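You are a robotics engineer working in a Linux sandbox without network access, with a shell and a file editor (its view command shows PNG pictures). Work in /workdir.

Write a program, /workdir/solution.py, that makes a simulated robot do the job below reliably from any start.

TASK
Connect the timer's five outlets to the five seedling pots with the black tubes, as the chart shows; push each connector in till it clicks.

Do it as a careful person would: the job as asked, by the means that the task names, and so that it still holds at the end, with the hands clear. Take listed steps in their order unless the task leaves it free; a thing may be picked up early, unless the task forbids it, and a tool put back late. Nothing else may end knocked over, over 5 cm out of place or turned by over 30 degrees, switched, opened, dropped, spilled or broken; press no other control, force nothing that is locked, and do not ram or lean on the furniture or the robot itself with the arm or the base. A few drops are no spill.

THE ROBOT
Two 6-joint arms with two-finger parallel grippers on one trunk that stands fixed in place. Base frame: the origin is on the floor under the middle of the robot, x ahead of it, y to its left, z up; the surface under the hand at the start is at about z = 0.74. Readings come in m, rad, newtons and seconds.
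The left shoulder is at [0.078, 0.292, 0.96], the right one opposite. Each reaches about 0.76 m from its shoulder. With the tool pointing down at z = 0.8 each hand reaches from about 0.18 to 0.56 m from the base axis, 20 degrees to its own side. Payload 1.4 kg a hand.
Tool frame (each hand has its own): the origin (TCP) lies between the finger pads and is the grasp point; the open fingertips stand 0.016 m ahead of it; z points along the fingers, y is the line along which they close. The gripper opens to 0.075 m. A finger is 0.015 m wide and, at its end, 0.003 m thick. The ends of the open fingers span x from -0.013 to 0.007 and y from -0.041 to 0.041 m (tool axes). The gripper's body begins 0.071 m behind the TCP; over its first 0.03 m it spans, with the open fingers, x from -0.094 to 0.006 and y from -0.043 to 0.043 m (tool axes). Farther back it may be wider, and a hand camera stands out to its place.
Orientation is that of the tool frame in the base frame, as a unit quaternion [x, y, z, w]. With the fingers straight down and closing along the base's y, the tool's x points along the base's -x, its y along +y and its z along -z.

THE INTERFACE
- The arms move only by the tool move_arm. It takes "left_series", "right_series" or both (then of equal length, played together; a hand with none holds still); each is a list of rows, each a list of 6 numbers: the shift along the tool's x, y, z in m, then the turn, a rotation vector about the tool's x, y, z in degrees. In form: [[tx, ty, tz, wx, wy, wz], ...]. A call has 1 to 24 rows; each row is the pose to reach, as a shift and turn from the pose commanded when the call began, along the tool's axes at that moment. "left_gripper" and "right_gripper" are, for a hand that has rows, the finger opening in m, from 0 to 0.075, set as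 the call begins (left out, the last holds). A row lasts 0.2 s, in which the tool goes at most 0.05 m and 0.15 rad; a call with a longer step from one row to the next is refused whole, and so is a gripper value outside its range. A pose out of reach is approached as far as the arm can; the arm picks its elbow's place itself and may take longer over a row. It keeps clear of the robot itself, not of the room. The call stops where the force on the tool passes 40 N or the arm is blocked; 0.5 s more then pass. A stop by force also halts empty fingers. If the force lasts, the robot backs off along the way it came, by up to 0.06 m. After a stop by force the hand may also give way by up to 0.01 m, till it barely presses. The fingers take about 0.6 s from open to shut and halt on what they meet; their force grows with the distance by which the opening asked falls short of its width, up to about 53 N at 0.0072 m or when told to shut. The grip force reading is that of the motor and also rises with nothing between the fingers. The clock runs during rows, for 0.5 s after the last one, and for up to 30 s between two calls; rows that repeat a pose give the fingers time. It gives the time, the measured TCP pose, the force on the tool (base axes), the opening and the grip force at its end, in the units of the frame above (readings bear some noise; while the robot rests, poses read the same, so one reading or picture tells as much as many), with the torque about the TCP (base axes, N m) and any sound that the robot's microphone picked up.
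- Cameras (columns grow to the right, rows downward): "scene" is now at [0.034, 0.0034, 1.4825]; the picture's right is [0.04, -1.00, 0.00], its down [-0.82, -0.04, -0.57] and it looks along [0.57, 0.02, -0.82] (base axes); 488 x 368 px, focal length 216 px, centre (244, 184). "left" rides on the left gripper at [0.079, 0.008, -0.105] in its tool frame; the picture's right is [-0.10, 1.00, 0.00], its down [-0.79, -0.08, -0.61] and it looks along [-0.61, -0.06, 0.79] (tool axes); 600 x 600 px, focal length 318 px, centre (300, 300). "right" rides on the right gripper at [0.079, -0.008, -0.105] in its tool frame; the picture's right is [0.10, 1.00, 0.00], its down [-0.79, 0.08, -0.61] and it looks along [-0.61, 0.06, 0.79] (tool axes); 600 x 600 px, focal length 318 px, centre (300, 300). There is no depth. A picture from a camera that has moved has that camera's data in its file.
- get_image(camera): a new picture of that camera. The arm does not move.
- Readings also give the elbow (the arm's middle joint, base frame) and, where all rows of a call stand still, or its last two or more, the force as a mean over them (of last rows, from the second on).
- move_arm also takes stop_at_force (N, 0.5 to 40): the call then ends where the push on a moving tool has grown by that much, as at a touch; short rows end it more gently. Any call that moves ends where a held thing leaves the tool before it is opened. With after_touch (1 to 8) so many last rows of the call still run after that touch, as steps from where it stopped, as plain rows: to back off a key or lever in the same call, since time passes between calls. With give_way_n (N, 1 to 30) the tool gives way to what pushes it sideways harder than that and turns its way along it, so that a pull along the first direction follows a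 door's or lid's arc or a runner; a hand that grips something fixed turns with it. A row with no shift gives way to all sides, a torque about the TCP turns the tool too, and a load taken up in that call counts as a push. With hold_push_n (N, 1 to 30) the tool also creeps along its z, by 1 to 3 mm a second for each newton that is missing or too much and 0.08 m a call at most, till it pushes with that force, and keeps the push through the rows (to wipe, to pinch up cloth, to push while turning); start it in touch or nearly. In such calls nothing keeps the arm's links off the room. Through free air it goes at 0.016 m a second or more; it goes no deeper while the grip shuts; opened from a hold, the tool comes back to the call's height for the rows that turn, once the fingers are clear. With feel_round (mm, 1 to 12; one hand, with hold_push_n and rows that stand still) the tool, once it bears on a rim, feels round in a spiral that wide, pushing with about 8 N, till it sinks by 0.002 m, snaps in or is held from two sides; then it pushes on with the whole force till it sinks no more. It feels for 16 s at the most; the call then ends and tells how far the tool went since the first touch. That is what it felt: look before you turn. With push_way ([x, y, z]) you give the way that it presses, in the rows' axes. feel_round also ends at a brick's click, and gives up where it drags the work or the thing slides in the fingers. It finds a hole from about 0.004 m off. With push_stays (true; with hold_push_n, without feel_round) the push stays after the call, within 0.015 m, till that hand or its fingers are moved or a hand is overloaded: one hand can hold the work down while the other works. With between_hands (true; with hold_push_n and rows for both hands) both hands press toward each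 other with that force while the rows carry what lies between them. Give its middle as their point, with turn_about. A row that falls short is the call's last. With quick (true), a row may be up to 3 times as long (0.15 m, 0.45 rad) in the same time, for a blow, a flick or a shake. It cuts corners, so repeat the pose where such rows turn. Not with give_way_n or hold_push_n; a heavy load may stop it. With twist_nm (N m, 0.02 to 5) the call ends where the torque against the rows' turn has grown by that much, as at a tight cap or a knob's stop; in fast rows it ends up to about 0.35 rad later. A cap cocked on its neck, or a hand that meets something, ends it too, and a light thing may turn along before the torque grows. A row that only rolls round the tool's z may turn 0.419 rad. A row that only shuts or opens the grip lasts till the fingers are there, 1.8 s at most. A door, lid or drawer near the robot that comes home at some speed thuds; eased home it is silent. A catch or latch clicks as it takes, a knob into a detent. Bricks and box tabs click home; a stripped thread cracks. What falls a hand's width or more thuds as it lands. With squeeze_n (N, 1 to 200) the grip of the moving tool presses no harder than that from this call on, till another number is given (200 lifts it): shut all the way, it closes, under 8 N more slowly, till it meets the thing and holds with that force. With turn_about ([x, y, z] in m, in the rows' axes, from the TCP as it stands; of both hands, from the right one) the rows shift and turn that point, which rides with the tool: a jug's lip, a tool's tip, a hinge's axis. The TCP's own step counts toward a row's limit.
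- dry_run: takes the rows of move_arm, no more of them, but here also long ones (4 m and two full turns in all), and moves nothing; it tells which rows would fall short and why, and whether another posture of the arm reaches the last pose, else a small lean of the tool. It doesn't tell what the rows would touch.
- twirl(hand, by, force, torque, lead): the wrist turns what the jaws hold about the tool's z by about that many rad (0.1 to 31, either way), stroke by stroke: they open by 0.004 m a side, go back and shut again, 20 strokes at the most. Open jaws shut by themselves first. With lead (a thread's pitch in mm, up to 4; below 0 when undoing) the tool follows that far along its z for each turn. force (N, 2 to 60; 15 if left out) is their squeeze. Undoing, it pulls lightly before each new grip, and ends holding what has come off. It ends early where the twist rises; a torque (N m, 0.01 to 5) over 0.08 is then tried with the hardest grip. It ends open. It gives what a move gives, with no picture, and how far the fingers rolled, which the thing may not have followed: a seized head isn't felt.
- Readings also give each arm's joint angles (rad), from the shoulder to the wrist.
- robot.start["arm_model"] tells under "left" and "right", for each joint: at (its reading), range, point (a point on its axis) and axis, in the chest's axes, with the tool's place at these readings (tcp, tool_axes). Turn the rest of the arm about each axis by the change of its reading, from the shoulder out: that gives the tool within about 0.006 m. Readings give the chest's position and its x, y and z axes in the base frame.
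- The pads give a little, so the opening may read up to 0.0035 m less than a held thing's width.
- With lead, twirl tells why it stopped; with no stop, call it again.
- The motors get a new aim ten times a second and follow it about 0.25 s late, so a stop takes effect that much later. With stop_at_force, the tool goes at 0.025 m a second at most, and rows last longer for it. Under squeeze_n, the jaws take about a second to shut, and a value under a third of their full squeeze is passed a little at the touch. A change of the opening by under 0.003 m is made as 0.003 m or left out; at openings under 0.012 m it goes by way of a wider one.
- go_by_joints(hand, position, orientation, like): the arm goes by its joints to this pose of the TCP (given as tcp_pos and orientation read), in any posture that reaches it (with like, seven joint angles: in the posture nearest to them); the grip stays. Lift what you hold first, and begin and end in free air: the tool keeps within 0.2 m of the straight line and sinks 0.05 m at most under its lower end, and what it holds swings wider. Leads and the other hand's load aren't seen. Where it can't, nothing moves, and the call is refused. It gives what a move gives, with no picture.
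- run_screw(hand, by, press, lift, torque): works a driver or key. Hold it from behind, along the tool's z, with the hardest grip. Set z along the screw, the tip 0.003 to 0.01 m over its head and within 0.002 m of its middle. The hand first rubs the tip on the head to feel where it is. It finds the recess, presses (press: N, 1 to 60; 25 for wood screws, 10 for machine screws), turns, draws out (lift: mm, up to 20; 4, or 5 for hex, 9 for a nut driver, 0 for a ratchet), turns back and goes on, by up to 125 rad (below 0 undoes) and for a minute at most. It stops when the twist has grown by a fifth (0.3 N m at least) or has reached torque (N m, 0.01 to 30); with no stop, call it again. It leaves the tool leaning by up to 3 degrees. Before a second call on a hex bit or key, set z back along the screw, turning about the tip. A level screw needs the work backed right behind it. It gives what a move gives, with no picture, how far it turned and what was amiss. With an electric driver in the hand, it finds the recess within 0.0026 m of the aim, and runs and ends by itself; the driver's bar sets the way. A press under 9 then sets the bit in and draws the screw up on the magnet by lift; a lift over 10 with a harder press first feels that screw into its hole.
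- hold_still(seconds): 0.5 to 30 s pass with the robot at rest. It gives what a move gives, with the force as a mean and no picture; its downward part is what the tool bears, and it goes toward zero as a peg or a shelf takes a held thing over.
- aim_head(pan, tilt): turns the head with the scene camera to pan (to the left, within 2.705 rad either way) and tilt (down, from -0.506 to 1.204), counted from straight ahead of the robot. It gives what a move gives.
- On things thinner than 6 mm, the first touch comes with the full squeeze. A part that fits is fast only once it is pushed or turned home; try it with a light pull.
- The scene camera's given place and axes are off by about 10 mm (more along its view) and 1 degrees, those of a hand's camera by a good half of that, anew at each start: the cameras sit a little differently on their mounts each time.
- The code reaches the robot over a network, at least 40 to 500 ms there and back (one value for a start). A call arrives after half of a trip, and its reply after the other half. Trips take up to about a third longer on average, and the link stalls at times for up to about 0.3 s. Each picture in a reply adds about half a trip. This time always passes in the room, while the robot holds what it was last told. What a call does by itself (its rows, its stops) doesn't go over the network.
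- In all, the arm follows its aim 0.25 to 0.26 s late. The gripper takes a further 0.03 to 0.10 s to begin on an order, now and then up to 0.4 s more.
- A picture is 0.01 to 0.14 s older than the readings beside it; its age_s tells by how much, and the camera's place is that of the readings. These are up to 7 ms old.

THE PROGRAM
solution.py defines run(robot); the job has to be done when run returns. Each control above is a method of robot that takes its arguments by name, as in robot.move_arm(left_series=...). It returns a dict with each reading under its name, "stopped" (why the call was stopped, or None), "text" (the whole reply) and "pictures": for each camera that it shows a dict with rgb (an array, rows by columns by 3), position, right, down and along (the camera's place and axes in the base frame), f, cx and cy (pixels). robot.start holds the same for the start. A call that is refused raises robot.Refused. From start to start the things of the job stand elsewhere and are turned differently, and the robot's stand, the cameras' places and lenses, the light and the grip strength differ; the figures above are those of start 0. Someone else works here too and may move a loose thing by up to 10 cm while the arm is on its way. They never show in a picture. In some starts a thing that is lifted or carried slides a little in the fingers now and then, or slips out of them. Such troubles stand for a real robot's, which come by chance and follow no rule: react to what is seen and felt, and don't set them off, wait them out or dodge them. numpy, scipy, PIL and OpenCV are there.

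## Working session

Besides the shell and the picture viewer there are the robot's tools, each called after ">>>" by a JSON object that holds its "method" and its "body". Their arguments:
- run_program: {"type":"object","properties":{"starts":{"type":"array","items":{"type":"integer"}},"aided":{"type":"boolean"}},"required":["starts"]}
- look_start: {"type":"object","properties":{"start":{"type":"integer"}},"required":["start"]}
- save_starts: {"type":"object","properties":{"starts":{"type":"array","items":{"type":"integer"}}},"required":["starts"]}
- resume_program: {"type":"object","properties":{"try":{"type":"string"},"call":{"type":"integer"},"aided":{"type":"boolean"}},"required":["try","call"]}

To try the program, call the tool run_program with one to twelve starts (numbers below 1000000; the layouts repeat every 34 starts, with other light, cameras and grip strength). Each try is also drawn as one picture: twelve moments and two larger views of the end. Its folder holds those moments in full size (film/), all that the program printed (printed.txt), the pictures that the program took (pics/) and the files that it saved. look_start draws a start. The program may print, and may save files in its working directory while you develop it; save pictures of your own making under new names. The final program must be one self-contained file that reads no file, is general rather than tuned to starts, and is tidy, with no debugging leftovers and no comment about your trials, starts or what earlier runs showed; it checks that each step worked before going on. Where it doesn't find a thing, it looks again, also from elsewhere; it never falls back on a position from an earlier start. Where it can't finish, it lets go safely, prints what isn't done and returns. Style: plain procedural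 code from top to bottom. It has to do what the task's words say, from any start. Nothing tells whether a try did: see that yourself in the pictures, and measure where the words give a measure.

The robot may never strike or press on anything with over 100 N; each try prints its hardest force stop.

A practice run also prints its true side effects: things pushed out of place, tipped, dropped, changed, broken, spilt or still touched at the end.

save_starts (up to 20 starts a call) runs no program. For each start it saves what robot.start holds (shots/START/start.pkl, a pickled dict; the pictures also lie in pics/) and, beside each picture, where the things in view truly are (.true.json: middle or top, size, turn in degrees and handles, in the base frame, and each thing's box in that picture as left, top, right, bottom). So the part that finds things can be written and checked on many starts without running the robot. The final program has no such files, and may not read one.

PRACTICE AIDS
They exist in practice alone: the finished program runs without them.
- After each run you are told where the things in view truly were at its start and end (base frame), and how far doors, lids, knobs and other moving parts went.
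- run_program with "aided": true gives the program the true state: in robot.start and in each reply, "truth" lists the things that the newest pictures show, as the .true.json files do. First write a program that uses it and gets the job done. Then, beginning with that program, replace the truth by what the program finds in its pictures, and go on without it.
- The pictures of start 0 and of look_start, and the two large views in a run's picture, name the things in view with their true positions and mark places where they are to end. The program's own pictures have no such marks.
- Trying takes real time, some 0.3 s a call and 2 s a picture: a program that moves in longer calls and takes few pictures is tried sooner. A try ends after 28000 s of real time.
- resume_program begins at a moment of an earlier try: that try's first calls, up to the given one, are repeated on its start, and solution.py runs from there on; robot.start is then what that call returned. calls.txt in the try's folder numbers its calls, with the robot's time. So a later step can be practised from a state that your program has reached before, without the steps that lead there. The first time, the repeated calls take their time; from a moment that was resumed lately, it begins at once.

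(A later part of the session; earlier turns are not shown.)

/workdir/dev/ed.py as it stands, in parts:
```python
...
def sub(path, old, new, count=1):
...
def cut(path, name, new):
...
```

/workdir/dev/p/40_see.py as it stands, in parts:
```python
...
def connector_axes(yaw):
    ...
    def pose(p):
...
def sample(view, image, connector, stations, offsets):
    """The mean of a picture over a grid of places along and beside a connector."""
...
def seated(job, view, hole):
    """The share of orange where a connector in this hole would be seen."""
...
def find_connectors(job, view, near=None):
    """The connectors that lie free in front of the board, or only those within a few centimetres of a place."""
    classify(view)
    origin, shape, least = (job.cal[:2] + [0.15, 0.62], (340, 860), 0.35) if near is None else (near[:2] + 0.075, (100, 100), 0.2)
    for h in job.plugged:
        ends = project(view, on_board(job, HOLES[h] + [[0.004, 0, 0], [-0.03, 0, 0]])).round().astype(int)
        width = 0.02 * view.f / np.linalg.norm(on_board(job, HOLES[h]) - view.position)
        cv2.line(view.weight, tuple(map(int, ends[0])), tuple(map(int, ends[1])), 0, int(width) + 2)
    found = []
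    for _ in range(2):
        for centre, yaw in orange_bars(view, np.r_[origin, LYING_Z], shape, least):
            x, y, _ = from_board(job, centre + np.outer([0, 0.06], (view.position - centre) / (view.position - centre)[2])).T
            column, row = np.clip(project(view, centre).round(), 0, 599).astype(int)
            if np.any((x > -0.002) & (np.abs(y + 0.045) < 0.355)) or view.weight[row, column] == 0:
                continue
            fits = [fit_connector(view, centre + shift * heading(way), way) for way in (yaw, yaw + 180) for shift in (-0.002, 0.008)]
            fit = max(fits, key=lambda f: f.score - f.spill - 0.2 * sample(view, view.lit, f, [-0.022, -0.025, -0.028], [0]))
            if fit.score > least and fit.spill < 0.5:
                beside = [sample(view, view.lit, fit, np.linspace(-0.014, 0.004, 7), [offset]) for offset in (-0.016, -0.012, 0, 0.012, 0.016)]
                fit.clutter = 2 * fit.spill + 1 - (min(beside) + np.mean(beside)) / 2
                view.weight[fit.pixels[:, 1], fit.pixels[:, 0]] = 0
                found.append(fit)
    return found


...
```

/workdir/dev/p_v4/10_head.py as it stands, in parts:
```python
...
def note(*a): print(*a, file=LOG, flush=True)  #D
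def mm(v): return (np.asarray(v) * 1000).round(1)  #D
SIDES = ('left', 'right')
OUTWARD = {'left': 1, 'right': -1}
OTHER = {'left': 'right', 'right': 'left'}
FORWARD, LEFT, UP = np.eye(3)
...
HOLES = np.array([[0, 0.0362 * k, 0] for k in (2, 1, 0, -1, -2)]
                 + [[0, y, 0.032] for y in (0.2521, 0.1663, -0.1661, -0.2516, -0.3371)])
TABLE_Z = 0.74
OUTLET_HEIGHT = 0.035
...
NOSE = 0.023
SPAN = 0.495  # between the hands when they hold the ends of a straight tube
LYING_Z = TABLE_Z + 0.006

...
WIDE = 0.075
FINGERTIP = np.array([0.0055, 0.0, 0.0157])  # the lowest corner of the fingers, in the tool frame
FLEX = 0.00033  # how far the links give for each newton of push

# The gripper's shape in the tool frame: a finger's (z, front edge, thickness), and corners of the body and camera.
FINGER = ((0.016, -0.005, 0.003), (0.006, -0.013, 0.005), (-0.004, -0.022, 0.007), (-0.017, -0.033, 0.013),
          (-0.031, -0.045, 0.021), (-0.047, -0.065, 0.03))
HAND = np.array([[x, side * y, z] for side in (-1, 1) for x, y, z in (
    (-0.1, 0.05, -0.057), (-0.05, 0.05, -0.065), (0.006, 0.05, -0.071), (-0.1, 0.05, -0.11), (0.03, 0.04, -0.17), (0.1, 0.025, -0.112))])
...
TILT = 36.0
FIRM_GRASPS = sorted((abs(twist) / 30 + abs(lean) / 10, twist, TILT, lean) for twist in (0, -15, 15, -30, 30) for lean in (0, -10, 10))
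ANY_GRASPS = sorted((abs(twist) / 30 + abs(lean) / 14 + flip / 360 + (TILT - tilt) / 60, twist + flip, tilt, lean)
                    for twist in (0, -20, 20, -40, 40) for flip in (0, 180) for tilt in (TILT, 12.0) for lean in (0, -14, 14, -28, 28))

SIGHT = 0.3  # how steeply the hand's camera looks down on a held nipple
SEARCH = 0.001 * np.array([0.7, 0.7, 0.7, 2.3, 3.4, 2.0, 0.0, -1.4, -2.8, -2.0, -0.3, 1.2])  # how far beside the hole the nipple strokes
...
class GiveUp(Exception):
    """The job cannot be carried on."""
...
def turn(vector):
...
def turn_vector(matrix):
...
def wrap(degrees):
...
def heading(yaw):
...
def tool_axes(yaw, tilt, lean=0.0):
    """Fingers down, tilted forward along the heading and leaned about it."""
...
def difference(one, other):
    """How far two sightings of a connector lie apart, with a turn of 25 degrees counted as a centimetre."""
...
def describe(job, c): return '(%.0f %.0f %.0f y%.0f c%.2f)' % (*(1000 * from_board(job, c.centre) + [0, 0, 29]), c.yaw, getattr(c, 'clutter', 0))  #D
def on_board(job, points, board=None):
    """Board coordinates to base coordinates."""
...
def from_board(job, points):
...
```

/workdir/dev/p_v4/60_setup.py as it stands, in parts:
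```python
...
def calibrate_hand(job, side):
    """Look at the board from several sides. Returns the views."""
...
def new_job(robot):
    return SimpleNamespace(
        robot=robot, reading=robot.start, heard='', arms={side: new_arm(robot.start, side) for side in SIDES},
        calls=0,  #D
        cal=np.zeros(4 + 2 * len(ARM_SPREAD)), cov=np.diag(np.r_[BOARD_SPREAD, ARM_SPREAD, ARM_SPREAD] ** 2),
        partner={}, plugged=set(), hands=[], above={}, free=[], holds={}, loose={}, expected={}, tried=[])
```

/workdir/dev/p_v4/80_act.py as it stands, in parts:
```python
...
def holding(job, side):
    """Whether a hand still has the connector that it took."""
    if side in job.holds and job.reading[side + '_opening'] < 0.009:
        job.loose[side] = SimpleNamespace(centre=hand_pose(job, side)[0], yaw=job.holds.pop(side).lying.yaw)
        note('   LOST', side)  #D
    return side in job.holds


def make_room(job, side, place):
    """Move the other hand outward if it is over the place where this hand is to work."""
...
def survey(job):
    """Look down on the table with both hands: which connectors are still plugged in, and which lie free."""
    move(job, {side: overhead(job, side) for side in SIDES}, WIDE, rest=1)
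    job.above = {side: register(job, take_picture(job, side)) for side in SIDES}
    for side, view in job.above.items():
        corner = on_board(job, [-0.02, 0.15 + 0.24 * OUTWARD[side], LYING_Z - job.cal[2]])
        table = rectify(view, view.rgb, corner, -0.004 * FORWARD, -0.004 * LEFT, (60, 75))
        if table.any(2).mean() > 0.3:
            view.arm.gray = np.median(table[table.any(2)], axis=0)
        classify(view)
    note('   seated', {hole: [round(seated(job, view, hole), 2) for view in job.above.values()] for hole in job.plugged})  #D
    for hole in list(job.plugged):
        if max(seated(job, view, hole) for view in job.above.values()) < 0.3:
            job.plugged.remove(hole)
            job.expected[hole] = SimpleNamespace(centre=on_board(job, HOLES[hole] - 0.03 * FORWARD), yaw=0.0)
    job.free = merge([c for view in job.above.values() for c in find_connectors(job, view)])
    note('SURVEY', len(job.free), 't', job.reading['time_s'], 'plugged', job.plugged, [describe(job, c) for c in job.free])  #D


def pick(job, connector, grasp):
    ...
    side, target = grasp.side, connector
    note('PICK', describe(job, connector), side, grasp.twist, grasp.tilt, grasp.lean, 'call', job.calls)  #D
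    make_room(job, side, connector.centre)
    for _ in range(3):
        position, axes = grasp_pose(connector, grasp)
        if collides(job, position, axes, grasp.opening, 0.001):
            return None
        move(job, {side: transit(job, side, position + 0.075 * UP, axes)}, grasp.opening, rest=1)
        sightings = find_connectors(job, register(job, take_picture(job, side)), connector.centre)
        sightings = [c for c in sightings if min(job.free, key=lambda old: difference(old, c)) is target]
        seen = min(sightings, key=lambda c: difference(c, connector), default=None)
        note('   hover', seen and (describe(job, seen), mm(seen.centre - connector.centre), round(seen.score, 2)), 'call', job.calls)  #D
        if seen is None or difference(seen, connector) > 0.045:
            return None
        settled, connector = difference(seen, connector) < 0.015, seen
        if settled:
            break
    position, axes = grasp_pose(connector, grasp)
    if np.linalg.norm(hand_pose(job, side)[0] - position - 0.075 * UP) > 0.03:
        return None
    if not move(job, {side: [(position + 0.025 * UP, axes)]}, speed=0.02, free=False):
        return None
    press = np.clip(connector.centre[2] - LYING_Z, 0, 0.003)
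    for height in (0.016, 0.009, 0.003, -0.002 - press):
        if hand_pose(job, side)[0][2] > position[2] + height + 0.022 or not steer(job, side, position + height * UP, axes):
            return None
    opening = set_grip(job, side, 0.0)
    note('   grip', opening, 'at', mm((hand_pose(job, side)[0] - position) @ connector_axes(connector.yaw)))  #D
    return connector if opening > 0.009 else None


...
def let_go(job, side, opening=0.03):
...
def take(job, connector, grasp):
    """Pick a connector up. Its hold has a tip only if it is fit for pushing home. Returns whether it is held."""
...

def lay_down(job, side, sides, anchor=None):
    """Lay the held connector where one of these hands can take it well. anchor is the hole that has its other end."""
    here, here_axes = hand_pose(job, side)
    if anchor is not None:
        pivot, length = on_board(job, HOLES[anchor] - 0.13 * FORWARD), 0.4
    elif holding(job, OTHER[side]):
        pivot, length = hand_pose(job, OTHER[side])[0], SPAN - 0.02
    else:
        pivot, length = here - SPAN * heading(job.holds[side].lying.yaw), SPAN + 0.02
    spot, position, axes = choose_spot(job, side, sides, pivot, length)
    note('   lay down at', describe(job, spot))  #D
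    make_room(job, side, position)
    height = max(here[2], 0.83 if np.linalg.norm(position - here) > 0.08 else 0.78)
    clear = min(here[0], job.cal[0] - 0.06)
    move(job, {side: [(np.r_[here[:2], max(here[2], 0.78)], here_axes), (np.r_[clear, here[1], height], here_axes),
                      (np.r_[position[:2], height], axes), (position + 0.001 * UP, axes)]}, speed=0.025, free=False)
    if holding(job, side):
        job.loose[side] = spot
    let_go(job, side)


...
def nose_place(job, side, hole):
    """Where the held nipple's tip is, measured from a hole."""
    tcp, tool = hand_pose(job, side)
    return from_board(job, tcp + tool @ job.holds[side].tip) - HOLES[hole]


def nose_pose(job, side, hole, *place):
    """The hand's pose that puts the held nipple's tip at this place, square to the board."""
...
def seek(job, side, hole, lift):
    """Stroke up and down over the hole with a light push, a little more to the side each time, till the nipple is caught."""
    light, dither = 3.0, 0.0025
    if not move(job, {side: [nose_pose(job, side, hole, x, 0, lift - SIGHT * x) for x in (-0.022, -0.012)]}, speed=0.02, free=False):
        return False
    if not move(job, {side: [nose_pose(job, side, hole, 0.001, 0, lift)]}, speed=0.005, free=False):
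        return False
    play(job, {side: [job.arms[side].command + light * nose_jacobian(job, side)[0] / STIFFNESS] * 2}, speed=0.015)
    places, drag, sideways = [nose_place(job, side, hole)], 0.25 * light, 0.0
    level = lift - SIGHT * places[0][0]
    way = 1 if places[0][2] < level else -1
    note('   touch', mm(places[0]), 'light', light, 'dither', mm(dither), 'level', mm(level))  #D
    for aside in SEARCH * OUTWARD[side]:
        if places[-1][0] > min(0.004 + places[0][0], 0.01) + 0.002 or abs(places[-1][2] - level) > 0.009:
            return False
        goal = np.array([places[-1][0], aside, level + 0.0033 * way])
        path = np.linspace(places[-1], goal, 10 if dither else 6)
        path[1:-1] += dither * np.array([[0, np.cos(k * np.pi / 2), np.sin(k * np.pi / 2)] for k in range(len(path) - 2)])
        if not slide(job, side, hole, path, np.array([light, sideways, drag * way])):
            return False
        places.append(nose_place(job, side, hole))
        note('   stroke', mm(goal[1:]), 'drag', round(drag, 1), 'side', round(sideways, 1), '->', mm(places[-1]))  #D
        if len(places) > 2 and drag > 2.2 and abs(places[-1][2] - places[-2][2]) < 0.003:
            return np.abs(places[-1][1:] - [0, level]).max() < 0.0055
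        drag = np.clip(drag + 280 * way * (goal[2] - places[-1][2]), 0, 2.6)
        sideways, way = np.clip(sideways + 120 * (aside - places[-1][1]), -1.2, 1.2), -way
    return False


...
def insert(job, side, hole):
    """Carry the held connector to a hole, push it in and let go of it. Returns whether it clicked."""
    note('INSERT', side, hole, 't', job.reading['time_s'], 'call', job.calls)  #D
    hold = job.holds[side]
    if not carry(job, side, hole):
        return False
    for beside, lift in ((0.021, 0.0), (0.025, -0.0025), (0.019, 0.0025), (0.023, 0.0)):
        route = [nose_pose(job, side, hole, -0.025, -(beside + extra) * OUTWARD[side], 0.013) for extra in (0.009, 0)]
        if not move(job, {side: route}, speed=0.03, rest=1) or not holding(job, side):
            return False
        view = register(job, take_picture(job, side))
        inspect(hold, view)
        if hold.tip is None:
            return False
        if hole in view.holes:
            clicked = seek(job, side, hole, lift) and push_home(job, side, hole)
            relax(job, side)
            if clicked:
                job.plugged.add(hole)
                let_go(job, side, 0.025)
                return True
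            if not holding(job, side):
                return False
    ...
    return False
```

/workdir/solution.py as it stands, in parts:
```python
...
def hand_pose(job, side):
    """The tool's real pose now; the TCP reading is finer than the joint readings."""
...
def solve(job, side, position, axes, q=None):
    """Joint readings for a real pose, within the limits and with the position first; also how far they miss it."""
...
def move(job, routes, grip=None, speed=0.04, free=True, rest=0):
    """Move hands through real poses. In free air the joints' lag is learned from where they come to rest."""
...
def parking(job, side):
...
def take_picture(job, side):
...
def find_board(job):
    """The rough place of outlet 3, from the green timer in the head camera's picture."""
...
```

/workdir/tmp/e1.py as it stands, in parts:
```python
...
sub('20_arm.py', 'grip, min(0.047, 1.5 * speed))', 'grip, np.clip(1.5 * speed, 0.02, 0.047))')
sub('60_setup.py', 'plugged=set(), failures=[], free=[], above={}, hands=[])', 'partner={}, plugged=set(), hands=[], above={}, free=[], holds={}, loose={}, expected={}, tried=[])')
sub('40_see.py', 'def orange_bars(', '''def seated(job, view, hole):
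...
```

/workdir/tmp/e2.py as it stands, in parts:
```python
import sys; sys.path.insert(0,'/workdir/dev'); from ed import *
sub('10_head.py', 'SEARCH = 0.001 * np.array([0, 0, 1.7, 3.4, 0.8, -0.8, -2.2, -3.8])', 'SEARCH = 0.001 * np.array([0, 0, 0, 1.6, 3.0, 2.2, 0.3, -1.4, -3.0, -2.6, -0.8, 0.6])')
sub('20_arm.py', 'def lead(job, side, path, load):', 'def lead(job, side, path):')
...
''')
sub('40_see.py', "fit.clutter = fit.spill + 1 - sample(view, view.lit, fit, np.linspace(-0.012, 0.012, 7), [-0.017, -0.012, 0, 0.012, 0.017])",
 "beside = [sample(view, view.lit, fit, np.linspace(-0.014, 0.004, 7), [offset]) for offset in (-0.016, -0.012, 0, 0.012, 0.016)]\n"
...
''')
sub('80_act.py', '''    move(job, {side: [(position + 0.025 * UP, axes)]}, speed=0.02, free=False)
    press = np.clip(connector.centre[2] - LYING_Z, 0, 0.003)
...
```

```bash
cd /workdir && cat > dev/p/70_plan.py <<'E'
# ---------------------------------------------------------------- choosing what to do

def collides(job, position, axes, opening, margin=0.004):
    """Whether the gripper at this pose would touch the table, the board, a plugged connector or the robot's stand."""
    fingers = [[x, side * (opening / 2 + thickness), z] for z, front, thickness in FINGER for x in (0.006, front) for side in (-1, 1)]
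    points = position + np.vstack([fingers, HAND]) @ axes.T
    x, y, z = from_board(job, points).T
    top = np.where((np.abs(y + 0.045) < 0.355) & (x > -margin), np.where(x > 0.015, 0.105, 0.046), -1.0)
    for hole in HOLES[list(job.plugged)]:
        top = np.where((x > -0.05) & (np.abs(y - hole[1]) < 0.012), np.maximum(top, hole[2] + 0.01), top)
    return np.any(z < top) or np.any(z[len(fingers):] < 0.012 - OUTLET_HEIGHT) or np.any(np.all(np.abs(points) < STAND + margin, axis=1))


def reaches(job, side, position, axes):
    return solve(job, side, position, axes)[1] < 0.002


def grasp_pose(connector, grasp):
    """The fingertips stand on the table beside the connector, a little behind its middle."""
    yaw = connector.yaw + grasp.twist
    axes = tool_axes(yaw, grasp.tilt, grasp.lean)
    drop = 0.0062 - 0.006 * abs(np.sin(np.radians(grasp.lean)))
    return connector.centre - 0.006 * heading(connector.yaw) - drop * UP - axes @ FINGERTIP, axes


def hanging_pose(job, side, place, lift=0.0):
    """The hand's pose from which the tube hangs over a place, with its lower end this far above the table."""
    x, y, _ = place - job.arms[side].chest - job.arms[side].points[1]
    yaw = np.degrees(np.arctan2(y, x))
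    return np.r_[place[:2], TABLE_Z + HANGING + lift] + 0.03 * heading(yaw), tool_axes(yaw, 105)


def attempts(job, place, radius):
    """The grasps that have been tried near a place."""
    return [grasp for where, grasp in job.tried if np.linalg.norm(where - place) < radius]


def find_grasp(job, connector, sides, styles):
    """The best of these ways of taking hold that one of the hands can make, and that has not often failed here."""
    options = []
    for side in sides:
        awkward = np.clip(-OUTWARD[side] * (connector.centre[1] / 0.3 + 0.5 * heading(connector.yaw)[1]), -0.3, 2)
        earlier = [grasp.style for grasp in attempts(job, connector.centre, 0.015) if grasp.side == side]
        for style in styles if sum(style in styles for style in earlier) < 3 or styles is ANY_GRASPS else ():
            cost, twist, tilt, lean = style
            options.append(SimpleNamespace(
                side=side, style=style, twist=twist, tilt=tilt, lean=lean, firm=style in FIRM_GRASPS,
                opening=0.026 + 0.0002 * abs(wrap(2 * twist) / 2) - 0.0001 * abs(lean),
                cost=cost + awkward + len(earlier) + 1.5 * earlier.count(style)))
    for grasp in sorted(options, key=lambda option: option.cost):
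        position, axes = grasp_pose(connector, grasp)
        if not collides(job, position, axes, grasp.opening) and reaches(job, grasp.side, position, axes):
            return grasp
    return None


def hand_for(job, hole, toward):
    """The hand that plugs a hole: the one on this side (1 for left, -1 for right) if it reaches that far."""
    side = 'left' if toward > 0 else 'right'
    position, axes = on_board(job, HOLES[hole] + [-0.02, 0, 0.005]), tool_axes(np.degrees(job.cal[3]), TILT)
    return side if reaches(job, side, position, axes) else OTHER[side]


def plan_lines(job, sockets):
    """The lines in their order: inner sockets before outer ones, and first those whose outlet needs the far hand."""
    lines = []
    for outlet, socket in enumerate(sockets):
        way = int(np.sign(HOLES[socket, 1]))
        lines.append(SimpleNamespace(outlet=outlet, socket=socket, way=way, side=hand_for(job, outlet, way), expected=None))
    return sorted(lines, key=lambda line: (OUTWARD[line.side] == line.way, -line.way, abs(HOLES[line.socket, 1])))


def nearer_hand(connector):
    """The hand on the side to which a connector points."""
    return 'left' if heading(connector.yaw)[1] > 0 else 'right'


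def choose_end(job, lines):
    """The connector with which to start one of these lines, and the grasp for it.

    Those come first that would be hard to get at later: near the board, near the table's edge, or in front of the socket.
    """
    options = [(np.inf, None, None)]
    for connector in job.free:
        side = nearer_hand(connector)
        grasp = (find_grasp(job, connector, [side], FIRM_GRASPS) or find_grasp(job, connector, [side], ANY_GRASPS)
                 or find_grasp(job, connector, [OTHER[side]], ANY_GRASPS))
        if grasp:
            x, y, _ = from_board(job, connector.centre)
            delay = 0 if lines[0].side == side else 2.5 if any(line.side == side for line in lines) else 5
            cost = (delay - 8 * abs(x + 0.14) + 3 * OUTWARD[side] * y + 2.5 * connector.clutter + 0.4 * grasp.cost
                    + 0.5 * (not grasp.firm) + 1.5 * (grasp.side != side) + 0.8 * len(attempts(job, connector.centre, 0.03)))
            options.append((cost, connector, grasp))
    return min(options, key=lambda option: option[0])[1:]


def new_spot(job, centre, yaw):
    """A place for a connector on the table, at a cost for what lay there at the last survey."""
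    spot = SimpleNamespace(centre=np.r_[centre[:2], LYING_Z], yaw=yaw, axes=connector_axes(yaw))
    view = job.above['left' if from_board(job, centre)[1] > 0 else 'right']
    spot.cost = 10 - 10 * sample(view, view.bare, spot, np.linspace(-0.025, 0.025, 9), np.linspace(-0.022, 0.022, 9))
    spot.cost += 20 * max(STAND[0] + 0.09 - centre[0], 0) + 0.5 * len(attempts(job, spot.centre, 0.02))
    return spot


def choose_landing(job, side, outlet, way):
    """Where the lower end of the hanging tube is to lie when the upper one is in an outlet."""
    spots = []
    for x, distance in itertools.product(np.arange(-0.17, -0.075, 0.015), np.arange(0.26, 0.37, 0.025)):
        spot = new_spot(job, on_board(job, HOLES[outlet] + [x, way * distance, 0]), 75 * way)
        spot.foot = spot.centre + 0.06 * way * LEFT
        spot.cost += 8 * abs(x + 0.12) - 12 * distance + 40 * solve(job, side, *hanging_pose(job, side, spot.foot, 0.03))[1]
        spots.append(spot)
    return min(spots, key=lambda spot: spot.cost)


def choose_spot(job, side, taker, pivot, length, longest):
    """A clear place for the held connector, with its tube drawn out from a pivot, where the taker's hand can get it.

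    Returns the spot and the hand's pose for laying it there.
    """
    (tcp, tool), lying, spots = job.holds[side].pose, job.holds[side].lying, []
    bearing = np.degrees(np.arctan2(*(hand_pose(job, side)[0] - pivot)[1::-1]))
    for reach, yaw in itertools.product(np.arange(length - 0.2, longest, 0.02), range(-180, 180, 2)):
        centre = pivot + reach * heading(yaw)
        x, y, _ = from_board(job, centre)
        if -0.22 < x < -0.05 and -0.54 < y < 0.48:
            spots.append(new_spot(job, centre, yaw))
            spots[-1].cost += max(10 * (length - reach), 3 * (reach - length)) + 0.02 * abs(wrap(yaw - bearing)) + 3 * abs(x + 0.12)
    fallback = None
    for spot in sorted(spots, key=lambda spot: spot.cost)[:250]:
        swing = turn(UP * np.radians(spot.yaw - lying.yaw))
        position, axes = spot.centre + swing @ (tcp - lying.centre), swing @ tool
        if not collides(job, position, axes, 0.03) and reaches(job, side, position, axes):
            fallback = fallback or (spot, position, axes)
            if find_grasp(job, spot, [taker], FIRM_GRASPS[:9]):
                return spot, position, axes
    return fallback or (lying, tcp, tool)


def likeliest_mate(job, line, anchor):
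    """The free connector that is nearest to where a line's loose end is expected, and was not there before."""
    def cost(connector):
        novelty = min([0.03] + [difference(connector, old) for old in line.strangers])
        return difference(connector, line.expected) - 3 * novelty + 0.02 * len(attempts(job, connector.centre, 0.01))

    candidates = [c for c in job.free if np.linalg.norm(c.centre - on_board(job, HOLES[anchor])) < TAUT + 0.04]
    note('   mate', describe(job, line.expected), sorted((round(float(cost(c)), 3), describe(job, c)) for c in candidates)[:3])  #D
    return min(candidates, key=cost, default=None)


E
python3 - <<'E'
import sys; sys.path.insert(0,'dev')
from ed import *
sub('10_head.py',"SPAN = 0.495  # between the hands when they hold the ends of a straight tube\n","TAUT = 0.48  # from a plugged connector's tail to the hand that holds the tube's other end\nHANGING = 0.515  # the hand's height over the table when the lower end of a hanging tube touches it\n")
sub('10_head.py',"FLEX = 0.00033  # how far the links give for each newton of push\n","STAND = np.array([0.174, 0.475, 0.865])  # how far the robot's own stand reaches ahead, to the sides and up\n")
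sub('10_head.py',"SIGHT = 0.3 ","LIGHT_PUSH = 3.0  # newtons, while the nipple feels for its hole\nSIGHT = 0.3 ")
sub('40_see.py',"""            fit = max(fits, key=lambda f: f.score - f.spill - 0.2 * sample(view, view.lit, f, [-0.022, -0.025, -0.028], [0]))
""","""            fit = max(fits, key=lambda f: f.score - f.spill - 0.2 * sample(view, view.lit, f, [-0.022, -0.025, -0.028], [0])
                      - (0.0008 * abs(wrap(f.yaw - near.yaw)) if near else 0))
""")
sub('40_see.py',"if near is None else (near[:2] + 0.075,","if near is None else (near.centre[:2] + 0.075,")
sub('40_see.py',"or only those within a few centimetres of a place.","or only those near an earlier sighting.")
sub('60_setup.py',"partner={}, plugged=set(), hands=[], above={}, free=[], holds={}, loose={}, expected={}, tried=[])","lines=[], plugged=set(), above={}, free=[], holds={}, loose=None, tried=[])")
f='80_act.py'
sub(f,"job.loose[side] = SimpleNamespace(centre=hand_pose","job.loose = SimpleNamespace(centre=hand_pose")
sub(f,"""    for hole in list(job.plugged):
        if max(seated(job, view, hole) for view in job.above.values()) < 0.3:
            job.plugged.remove(hole)
            job.expected[hole] = SimpleNamespace(centre=on_board(job, HOLES[hole] - 0.03 * FORWARD), yaw=0.0)
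""","""    for line in job.lines:
        for hole in job.plugged & {line.outlet, line.socket}:
            if max(seated(job, view, hole) for view in job.above.values()) < 0.3:
                job.plugged.remove(hole)
                line.expected, line.strangers = SimpleNamespace(centre=on_board(job, HOLES[hole] - 0.05 * FORWARD), yaw=0.0), job.free
""")
sub(f,"take_picture(job, side)), connector.centre)","take_picture(job, side)), connector)")
sub(f,"""    press = np.clip(connector.centre[2] - LYING_Z, 0, 0.003)
    for height in (0.016, 0.009, 0.003, -0.002 - press):""","""    for height in (0.016, 0.009, 0.003, -0.002):""")
for n in ('tug','spread','joined','secure'): cut(f,n,'')
cut(f,'lay_down','''
def lay_down(job, side, taker, pivot, length, longest):
    """Lay the held connector where the taker's hand can get it well, with its tube drawn out from a pivot."""
    here, here_axes = hand_pose(job, side)
    spot, position, axes = choose_spot(job, side, taker, pivot, length, longest)
    note('   lay down at', describe(job, spot))  #D
    make_room(job, side, position)
    height = max(here[2], 0.83 if np.linalg.norm(position - here) > 0.08 else 0.78)
    clear = min(here[0], job.cal[0] - 0.06)
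    move(job, {side: [(np.r_[here[:2], max(here[2], 0.78)], here_axes), (np.r_[clear, here[1], height], here_axes),
                      (np.r_[position[:2], height], axes), (position + 0.001 * UP, axes)]}, speed=0.025, free=False)
    if holding(job, side):
        job.loose = spot
    let_go(job, side)


def lay_aside(job, side):
    """Pull the held end of a loose tube some way on, into the open, and lay it down."""
    taker = nearer_hand(job.holds[side].lying)
    lay_down(job, side, taker, hand_pose(job, side)[0] - 0.5 * OUTWARD[taker] * LEFT, 0.53, 0.75)


def draw_out(job, side):
    """Draw the held tube lengthwise from among the others, and lift it till it hangs. Returns whether it is still held."""
    (here, axes), out = hand_pose(job, side), OUTWARD[side]
    x, y = np.clip(here[0], 0.25, job.cal[0] - 0.07), out * max(0.55 + out * job.cal[1], out * here[1] + 0.05)
    route = [(np.r_[x, here[1] + 0.05 * out, 0.8], axes), (np.r_[x, y, 0.81], tool_axes(90 * out, TILT)),
             hanging_pose(job, side, np.array([x, y + 0.03 * out, 0]))]
    return move(job, {side: route}, speed=0.03, free=False) and holding(job, side)


def pay_out(job, side, foot, hole):
    """Set the lower end of the hanging tube down, and bring the held end in an arc about it in front of a hole."""
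    (top, top_axes), (goal, goal_axes) = hanging_pose(job, side, foot), waiting_pose(job, side, hole)
    make_room(job, side, min(foot, goal, key=lambda place: OUTWARD[side] * place[1]))
    here, here_axes = hand_pose(job, side)
    route = [(here + 0.08 * UP, here_axes), hanging_pose(job, side, foot, 0.08)] if np.linalg.norm(top - here) > 0.35 else []
    for k in np.linspace(0, 1, 7):
        chord = top + k * (goal - top) - foot
        length = (1 - k) * np.linalg.norm(top - foot) + k * np.linalg.norm(goal - foot) - 0.05 * np.sin(np.pi * k)
        route.append((foot + chord * length / np.linalg.norm(chord), turn(k * turn_vector(goal_axes @ top_axes.T)) @ top_axes))
    return move(job, {side: route}, speed=0.03, free=False) and holding(job, side)


def tethered(job, side, anchor, way):
    """Draw the held connector lightly away from a plugged one: if both belong to one tube, that holds the hand back."""
    hold, tail, yaw = job.holds[side], on_board(job, HOLES[anchor] - 0.03 * FORWARD), 98 * way
    direction = 0.995 * heading(yaw) + 0.1 * UP
    axes = turn(UP * np.radians(yaw - hold.lying.yaw)) @ hold.pose[1]
    route = [(np.r_[hold.pose[0][:2], 0.82], hold.pose[1])] + [(tail + (TAUT + extra) * direction, axes) for extra in (-0.04, 0.04)]
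    move(job, {side: route}, speed=0.02, free=False, rest=1)
    reached = np.linalg.norm(hand_pose(job, side)[0] - tail)
    note('   TETHER', mm(reached), job.reading[side + '_wrist_force'], job.reading[side + '_opening'])  #D
    move(job, {side: [(tail + (TAUT - 0.07) * direction, axes)]}, speed=0.03, free=False)
    return holding(job, side) and abs(reached - TAUT) < 0.023
''')
cut(f,'carry','''
def waiting_pose(job, side, hole):
    return nose_pose(job, side, hole, -0.04, -0.032 * OUTWARD[side], 0.85 - job.cal[2] - HOLES[hole, 2])


def carry(job, side, hole):
    """Bring the held connector in front of a hole. The hand goes near the board before it turns, so that the tube's bow sweeps less."""
    (here, here_axes), (place, axes) = hand_pose(job, side), waiting_pose(job, side, hole)
    make_room(job, side, place)
    route = [(np.r_[min(here[0], place[0]), here[1], max(here[2], 0.85)], here_axes),
             (np.r_[place[0] - 0.01, 0.75 * here[1] + 0.25 * place[1], place[2]], here_axes), (place, axes)]
    return move(job, {side: route}, speed=0.03) and holding(job, side)
''')
sub(f,'''    """Carry the held connector to a hole, push it in and let go of it. Returns whether it clicked."""''','''    """Push the held connector into the hole before which it waits, and let go of it. Returns whether it clicked."""''')
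sub(f,"""    if not carry(job, side, hole):
        return False
""","")
sub(f,"    light, dither = 3.0, 0.0025\n","")
sub(f,"command + light * nose","command + LIGHT_PUSH * nose")
sub(f,"0.25 * light, 0.0","0.75, 0.0")
sub(f,"'light', light, 'dither', mm(dither), ","")
sub(f,"""        path = np.linspace(places[-1], goal, 10 if dither else 6)
        path[1:-1] += dither * np.array([[0, np.cos(k * np.pi / 2), np.sin(k * np.pi / 2)] for k in range(len(path) - 2)])""","""        path = np.linspace(places[-1], goal, 10)
        path[1:-1] += 0.0025 * np.array([[0, np.cos(k * np.pi / 2), np.sin(k * np.pi / 2)] for k in range(8)])""")
sub(f,"np.array([light, sideways","np.array([LIGHT_PUSH, sideways")
sub(f,'''    tcp, tool = hand_pose(job, side)
    return from_board(job, tcp + tool @ job.holds[side].tip)''','''    tcp, tool = hand_pose(job, side)
    return from_board(job, tcp + tool @ job.holds[side].tip)''')
E
cat > dev/p/90_main.py <<'E'
# ---------------------------------------------------------------- the job

def start_line(job, lines):
    """Draw a tube out, lay it afresh on top of the others, and plug its held end into the outlet of one of these lines."""
    connector, grasp = choose_end(job, lines)
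    if connector is None or not take(job, connector, grasp):
        return
    side = grasp.side
    if job.holds[side].tip is None or side != nearer_hand(job.holds[side].lying):
        return lay_aside(job, side)
    line = next((line for line in lines if line.side == side), None)
    outlet, way = (line.outlet, line.way) if line else (2, OUTWARD[side])
    spot = choose_landing(job, side, outlet, way)
    note('LAND', side, outlet, describe(job, spot), round(spot.cost, 2), bool(line))  #D
    if draw_out(job, side) and pay_out(job, side, spot.foot, outlet) and line and insert(job, side, outlet):
        line.expected, line.strangers = spot, [c for c in job.free if c is not connector]
    elif holding(job, side):
        lay_down(job, side, 'right' if way > 0 else 'left', spot.centre, 0.49, 0.53)


def finish_line(job, line):
    """Plug in the loose end of a tube whose other end is in one of the line's holes."""
    anchor, hole = (line.outlet, line.socket) if line.outlet in job.plugged else (line.socket, line.outlet)
    way = np.sign(HOLES[hole, 1] - HOLES[anchor, 1])
    mate, taker = likeliest_mate(job, line, anchor), hand_for(job, hole, way)
    grasp = mate and (find_grasp(job, mate, [taker], FIRM_GRASPS) or find_grasp(job, mate, SIDES, ANY_GRASPS))
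    if not grasp or not take(job, mate, grasp):
        return
    side = grasp.side
    if side == taker and job.holds[side].tip is not None:
        if tethered(job, side, anchor, way):
            line.strangers = [c for c in job.free if c is not mate]
            if carry(job, side, hole) and insert(job, side, hole):
                return
        elif holding(job, side):
            lay_aside(job, side)
            line.strangers = line.strangers + [job.loose]
            return
    if holding(job, side):
        lay_down(job, side, taker, on_board(job, HOLES[anchor] - 0.13 * FORWARD), 0.38, 0.41)
    line.expected = job.loose


def connect_all(job):
    for _ in range(50):
        survey(job)
        counts = [len(job.plugged & {line.outlet, line.socket}) for line in job.lines]
        if min(counts) == 2:
            return
        if len(job.plugged) >= 2 * MAXLINES: raise GiveUp('enough')  #D
        if 1 in counts:
            finish_line(job, job.lines[counts.index(1)])
        else:
            start_line(job, [line for line, count in zip(job.lines, counts) if count == 0])
    raise GiveUp('too many attempts have failed')


def run(robot):
    job = new_job(robot)
    try:
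        move(job, {side: parking(job, side) for side in SIDES}, WIDE)
        job.cal[:4] = find_board(job)
        views = []
        for side in SIDES:
            views += calibrate_hand(job, side)
            move(job, {side: parking(job, side)})
        job.lines = plan_lines(job, [7, 5, 8, 6, 9])
        note('LINES', [(l.outlet, l.socket, l.side) for l in job.lines], job.cal[:4])  #D
        connect_all(job)
        print('All five lines are connected.')
    except GiveUp as reason:
        print('Not done:', reason)
    except Exception:  #D
        note(traceback.format_exc()); print(traceback.format_exc()[-600:])  #D
    print('plugged', len(job.plugged), 'time', job.reading['time_s'])  #D
    move(job, {side: parking(job, side) for side in SIDES}, WIDE)
MAXLINES = 5; MAXTIME = 1100  #D
E
python3 dev/build.py && grep -n "SPAN\|job.hands\|job.partner\|job.expected\|loose\[" solution.py
cat > tmp/lint.py <<'E'
import ast,builtins,sys
src=open('/workdir/solution.py').read(); tree=ast.parse(src)
top=set(dir(builtins))
for n in tree.body:
    if isinstance(n,(ast.FunctionDef,ast.ClassDef)): top.add(n.name)
    elif isinstance(n,(ast.Import,ast.ImportFrom)): top|={(a.asname or a.name) for a in n.names}
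    else: top|={x.id for x in ast.walk(n) if isinstance(x,ast.Name) and isinstance(x.ctx,ast.Store)}
used=set()
for f in tree.body:
    loc={x.id for x in ast.walk(f) if isinstance(x,ast.Name) and isinstance(x.ctx,ast.Store)}|{a.arg for x in ast.walk(f) if isinstance(x,ast.arguments) for a in x.args+([x.vararg] if x.vararg else [])+([x.kwarg] if x.kwarg else [])}|{x.name for x in ast.walk(f) if isinstance(x,(ast.FunctionDef,ast.ExceptHandler))}
    loads={x.id for x in ast.walk(f) if isinstance(x,ast.Name) and isinstance(x.ctx,ast.Load)}
    used|=loads
    for n in loads-loc-top: print('undefined',getattr(f,'name',''),n)
    if isinstance(f,ast.FunctionDef):
        for n in loc-loads-{'_',f.name}: print('unused local',f.name,n)
print('unused top',top-set(dir(builtins))-used-{'run'})
print('longest',max(map(len,[l for l in src.splitlines() if not l.endswith('#D')])))
E
python3 tmp/lint.py
```

```text
1147 lines
unused local run None
unused local run views
unused top {'linear_sum_assignment'}
longest 143
```

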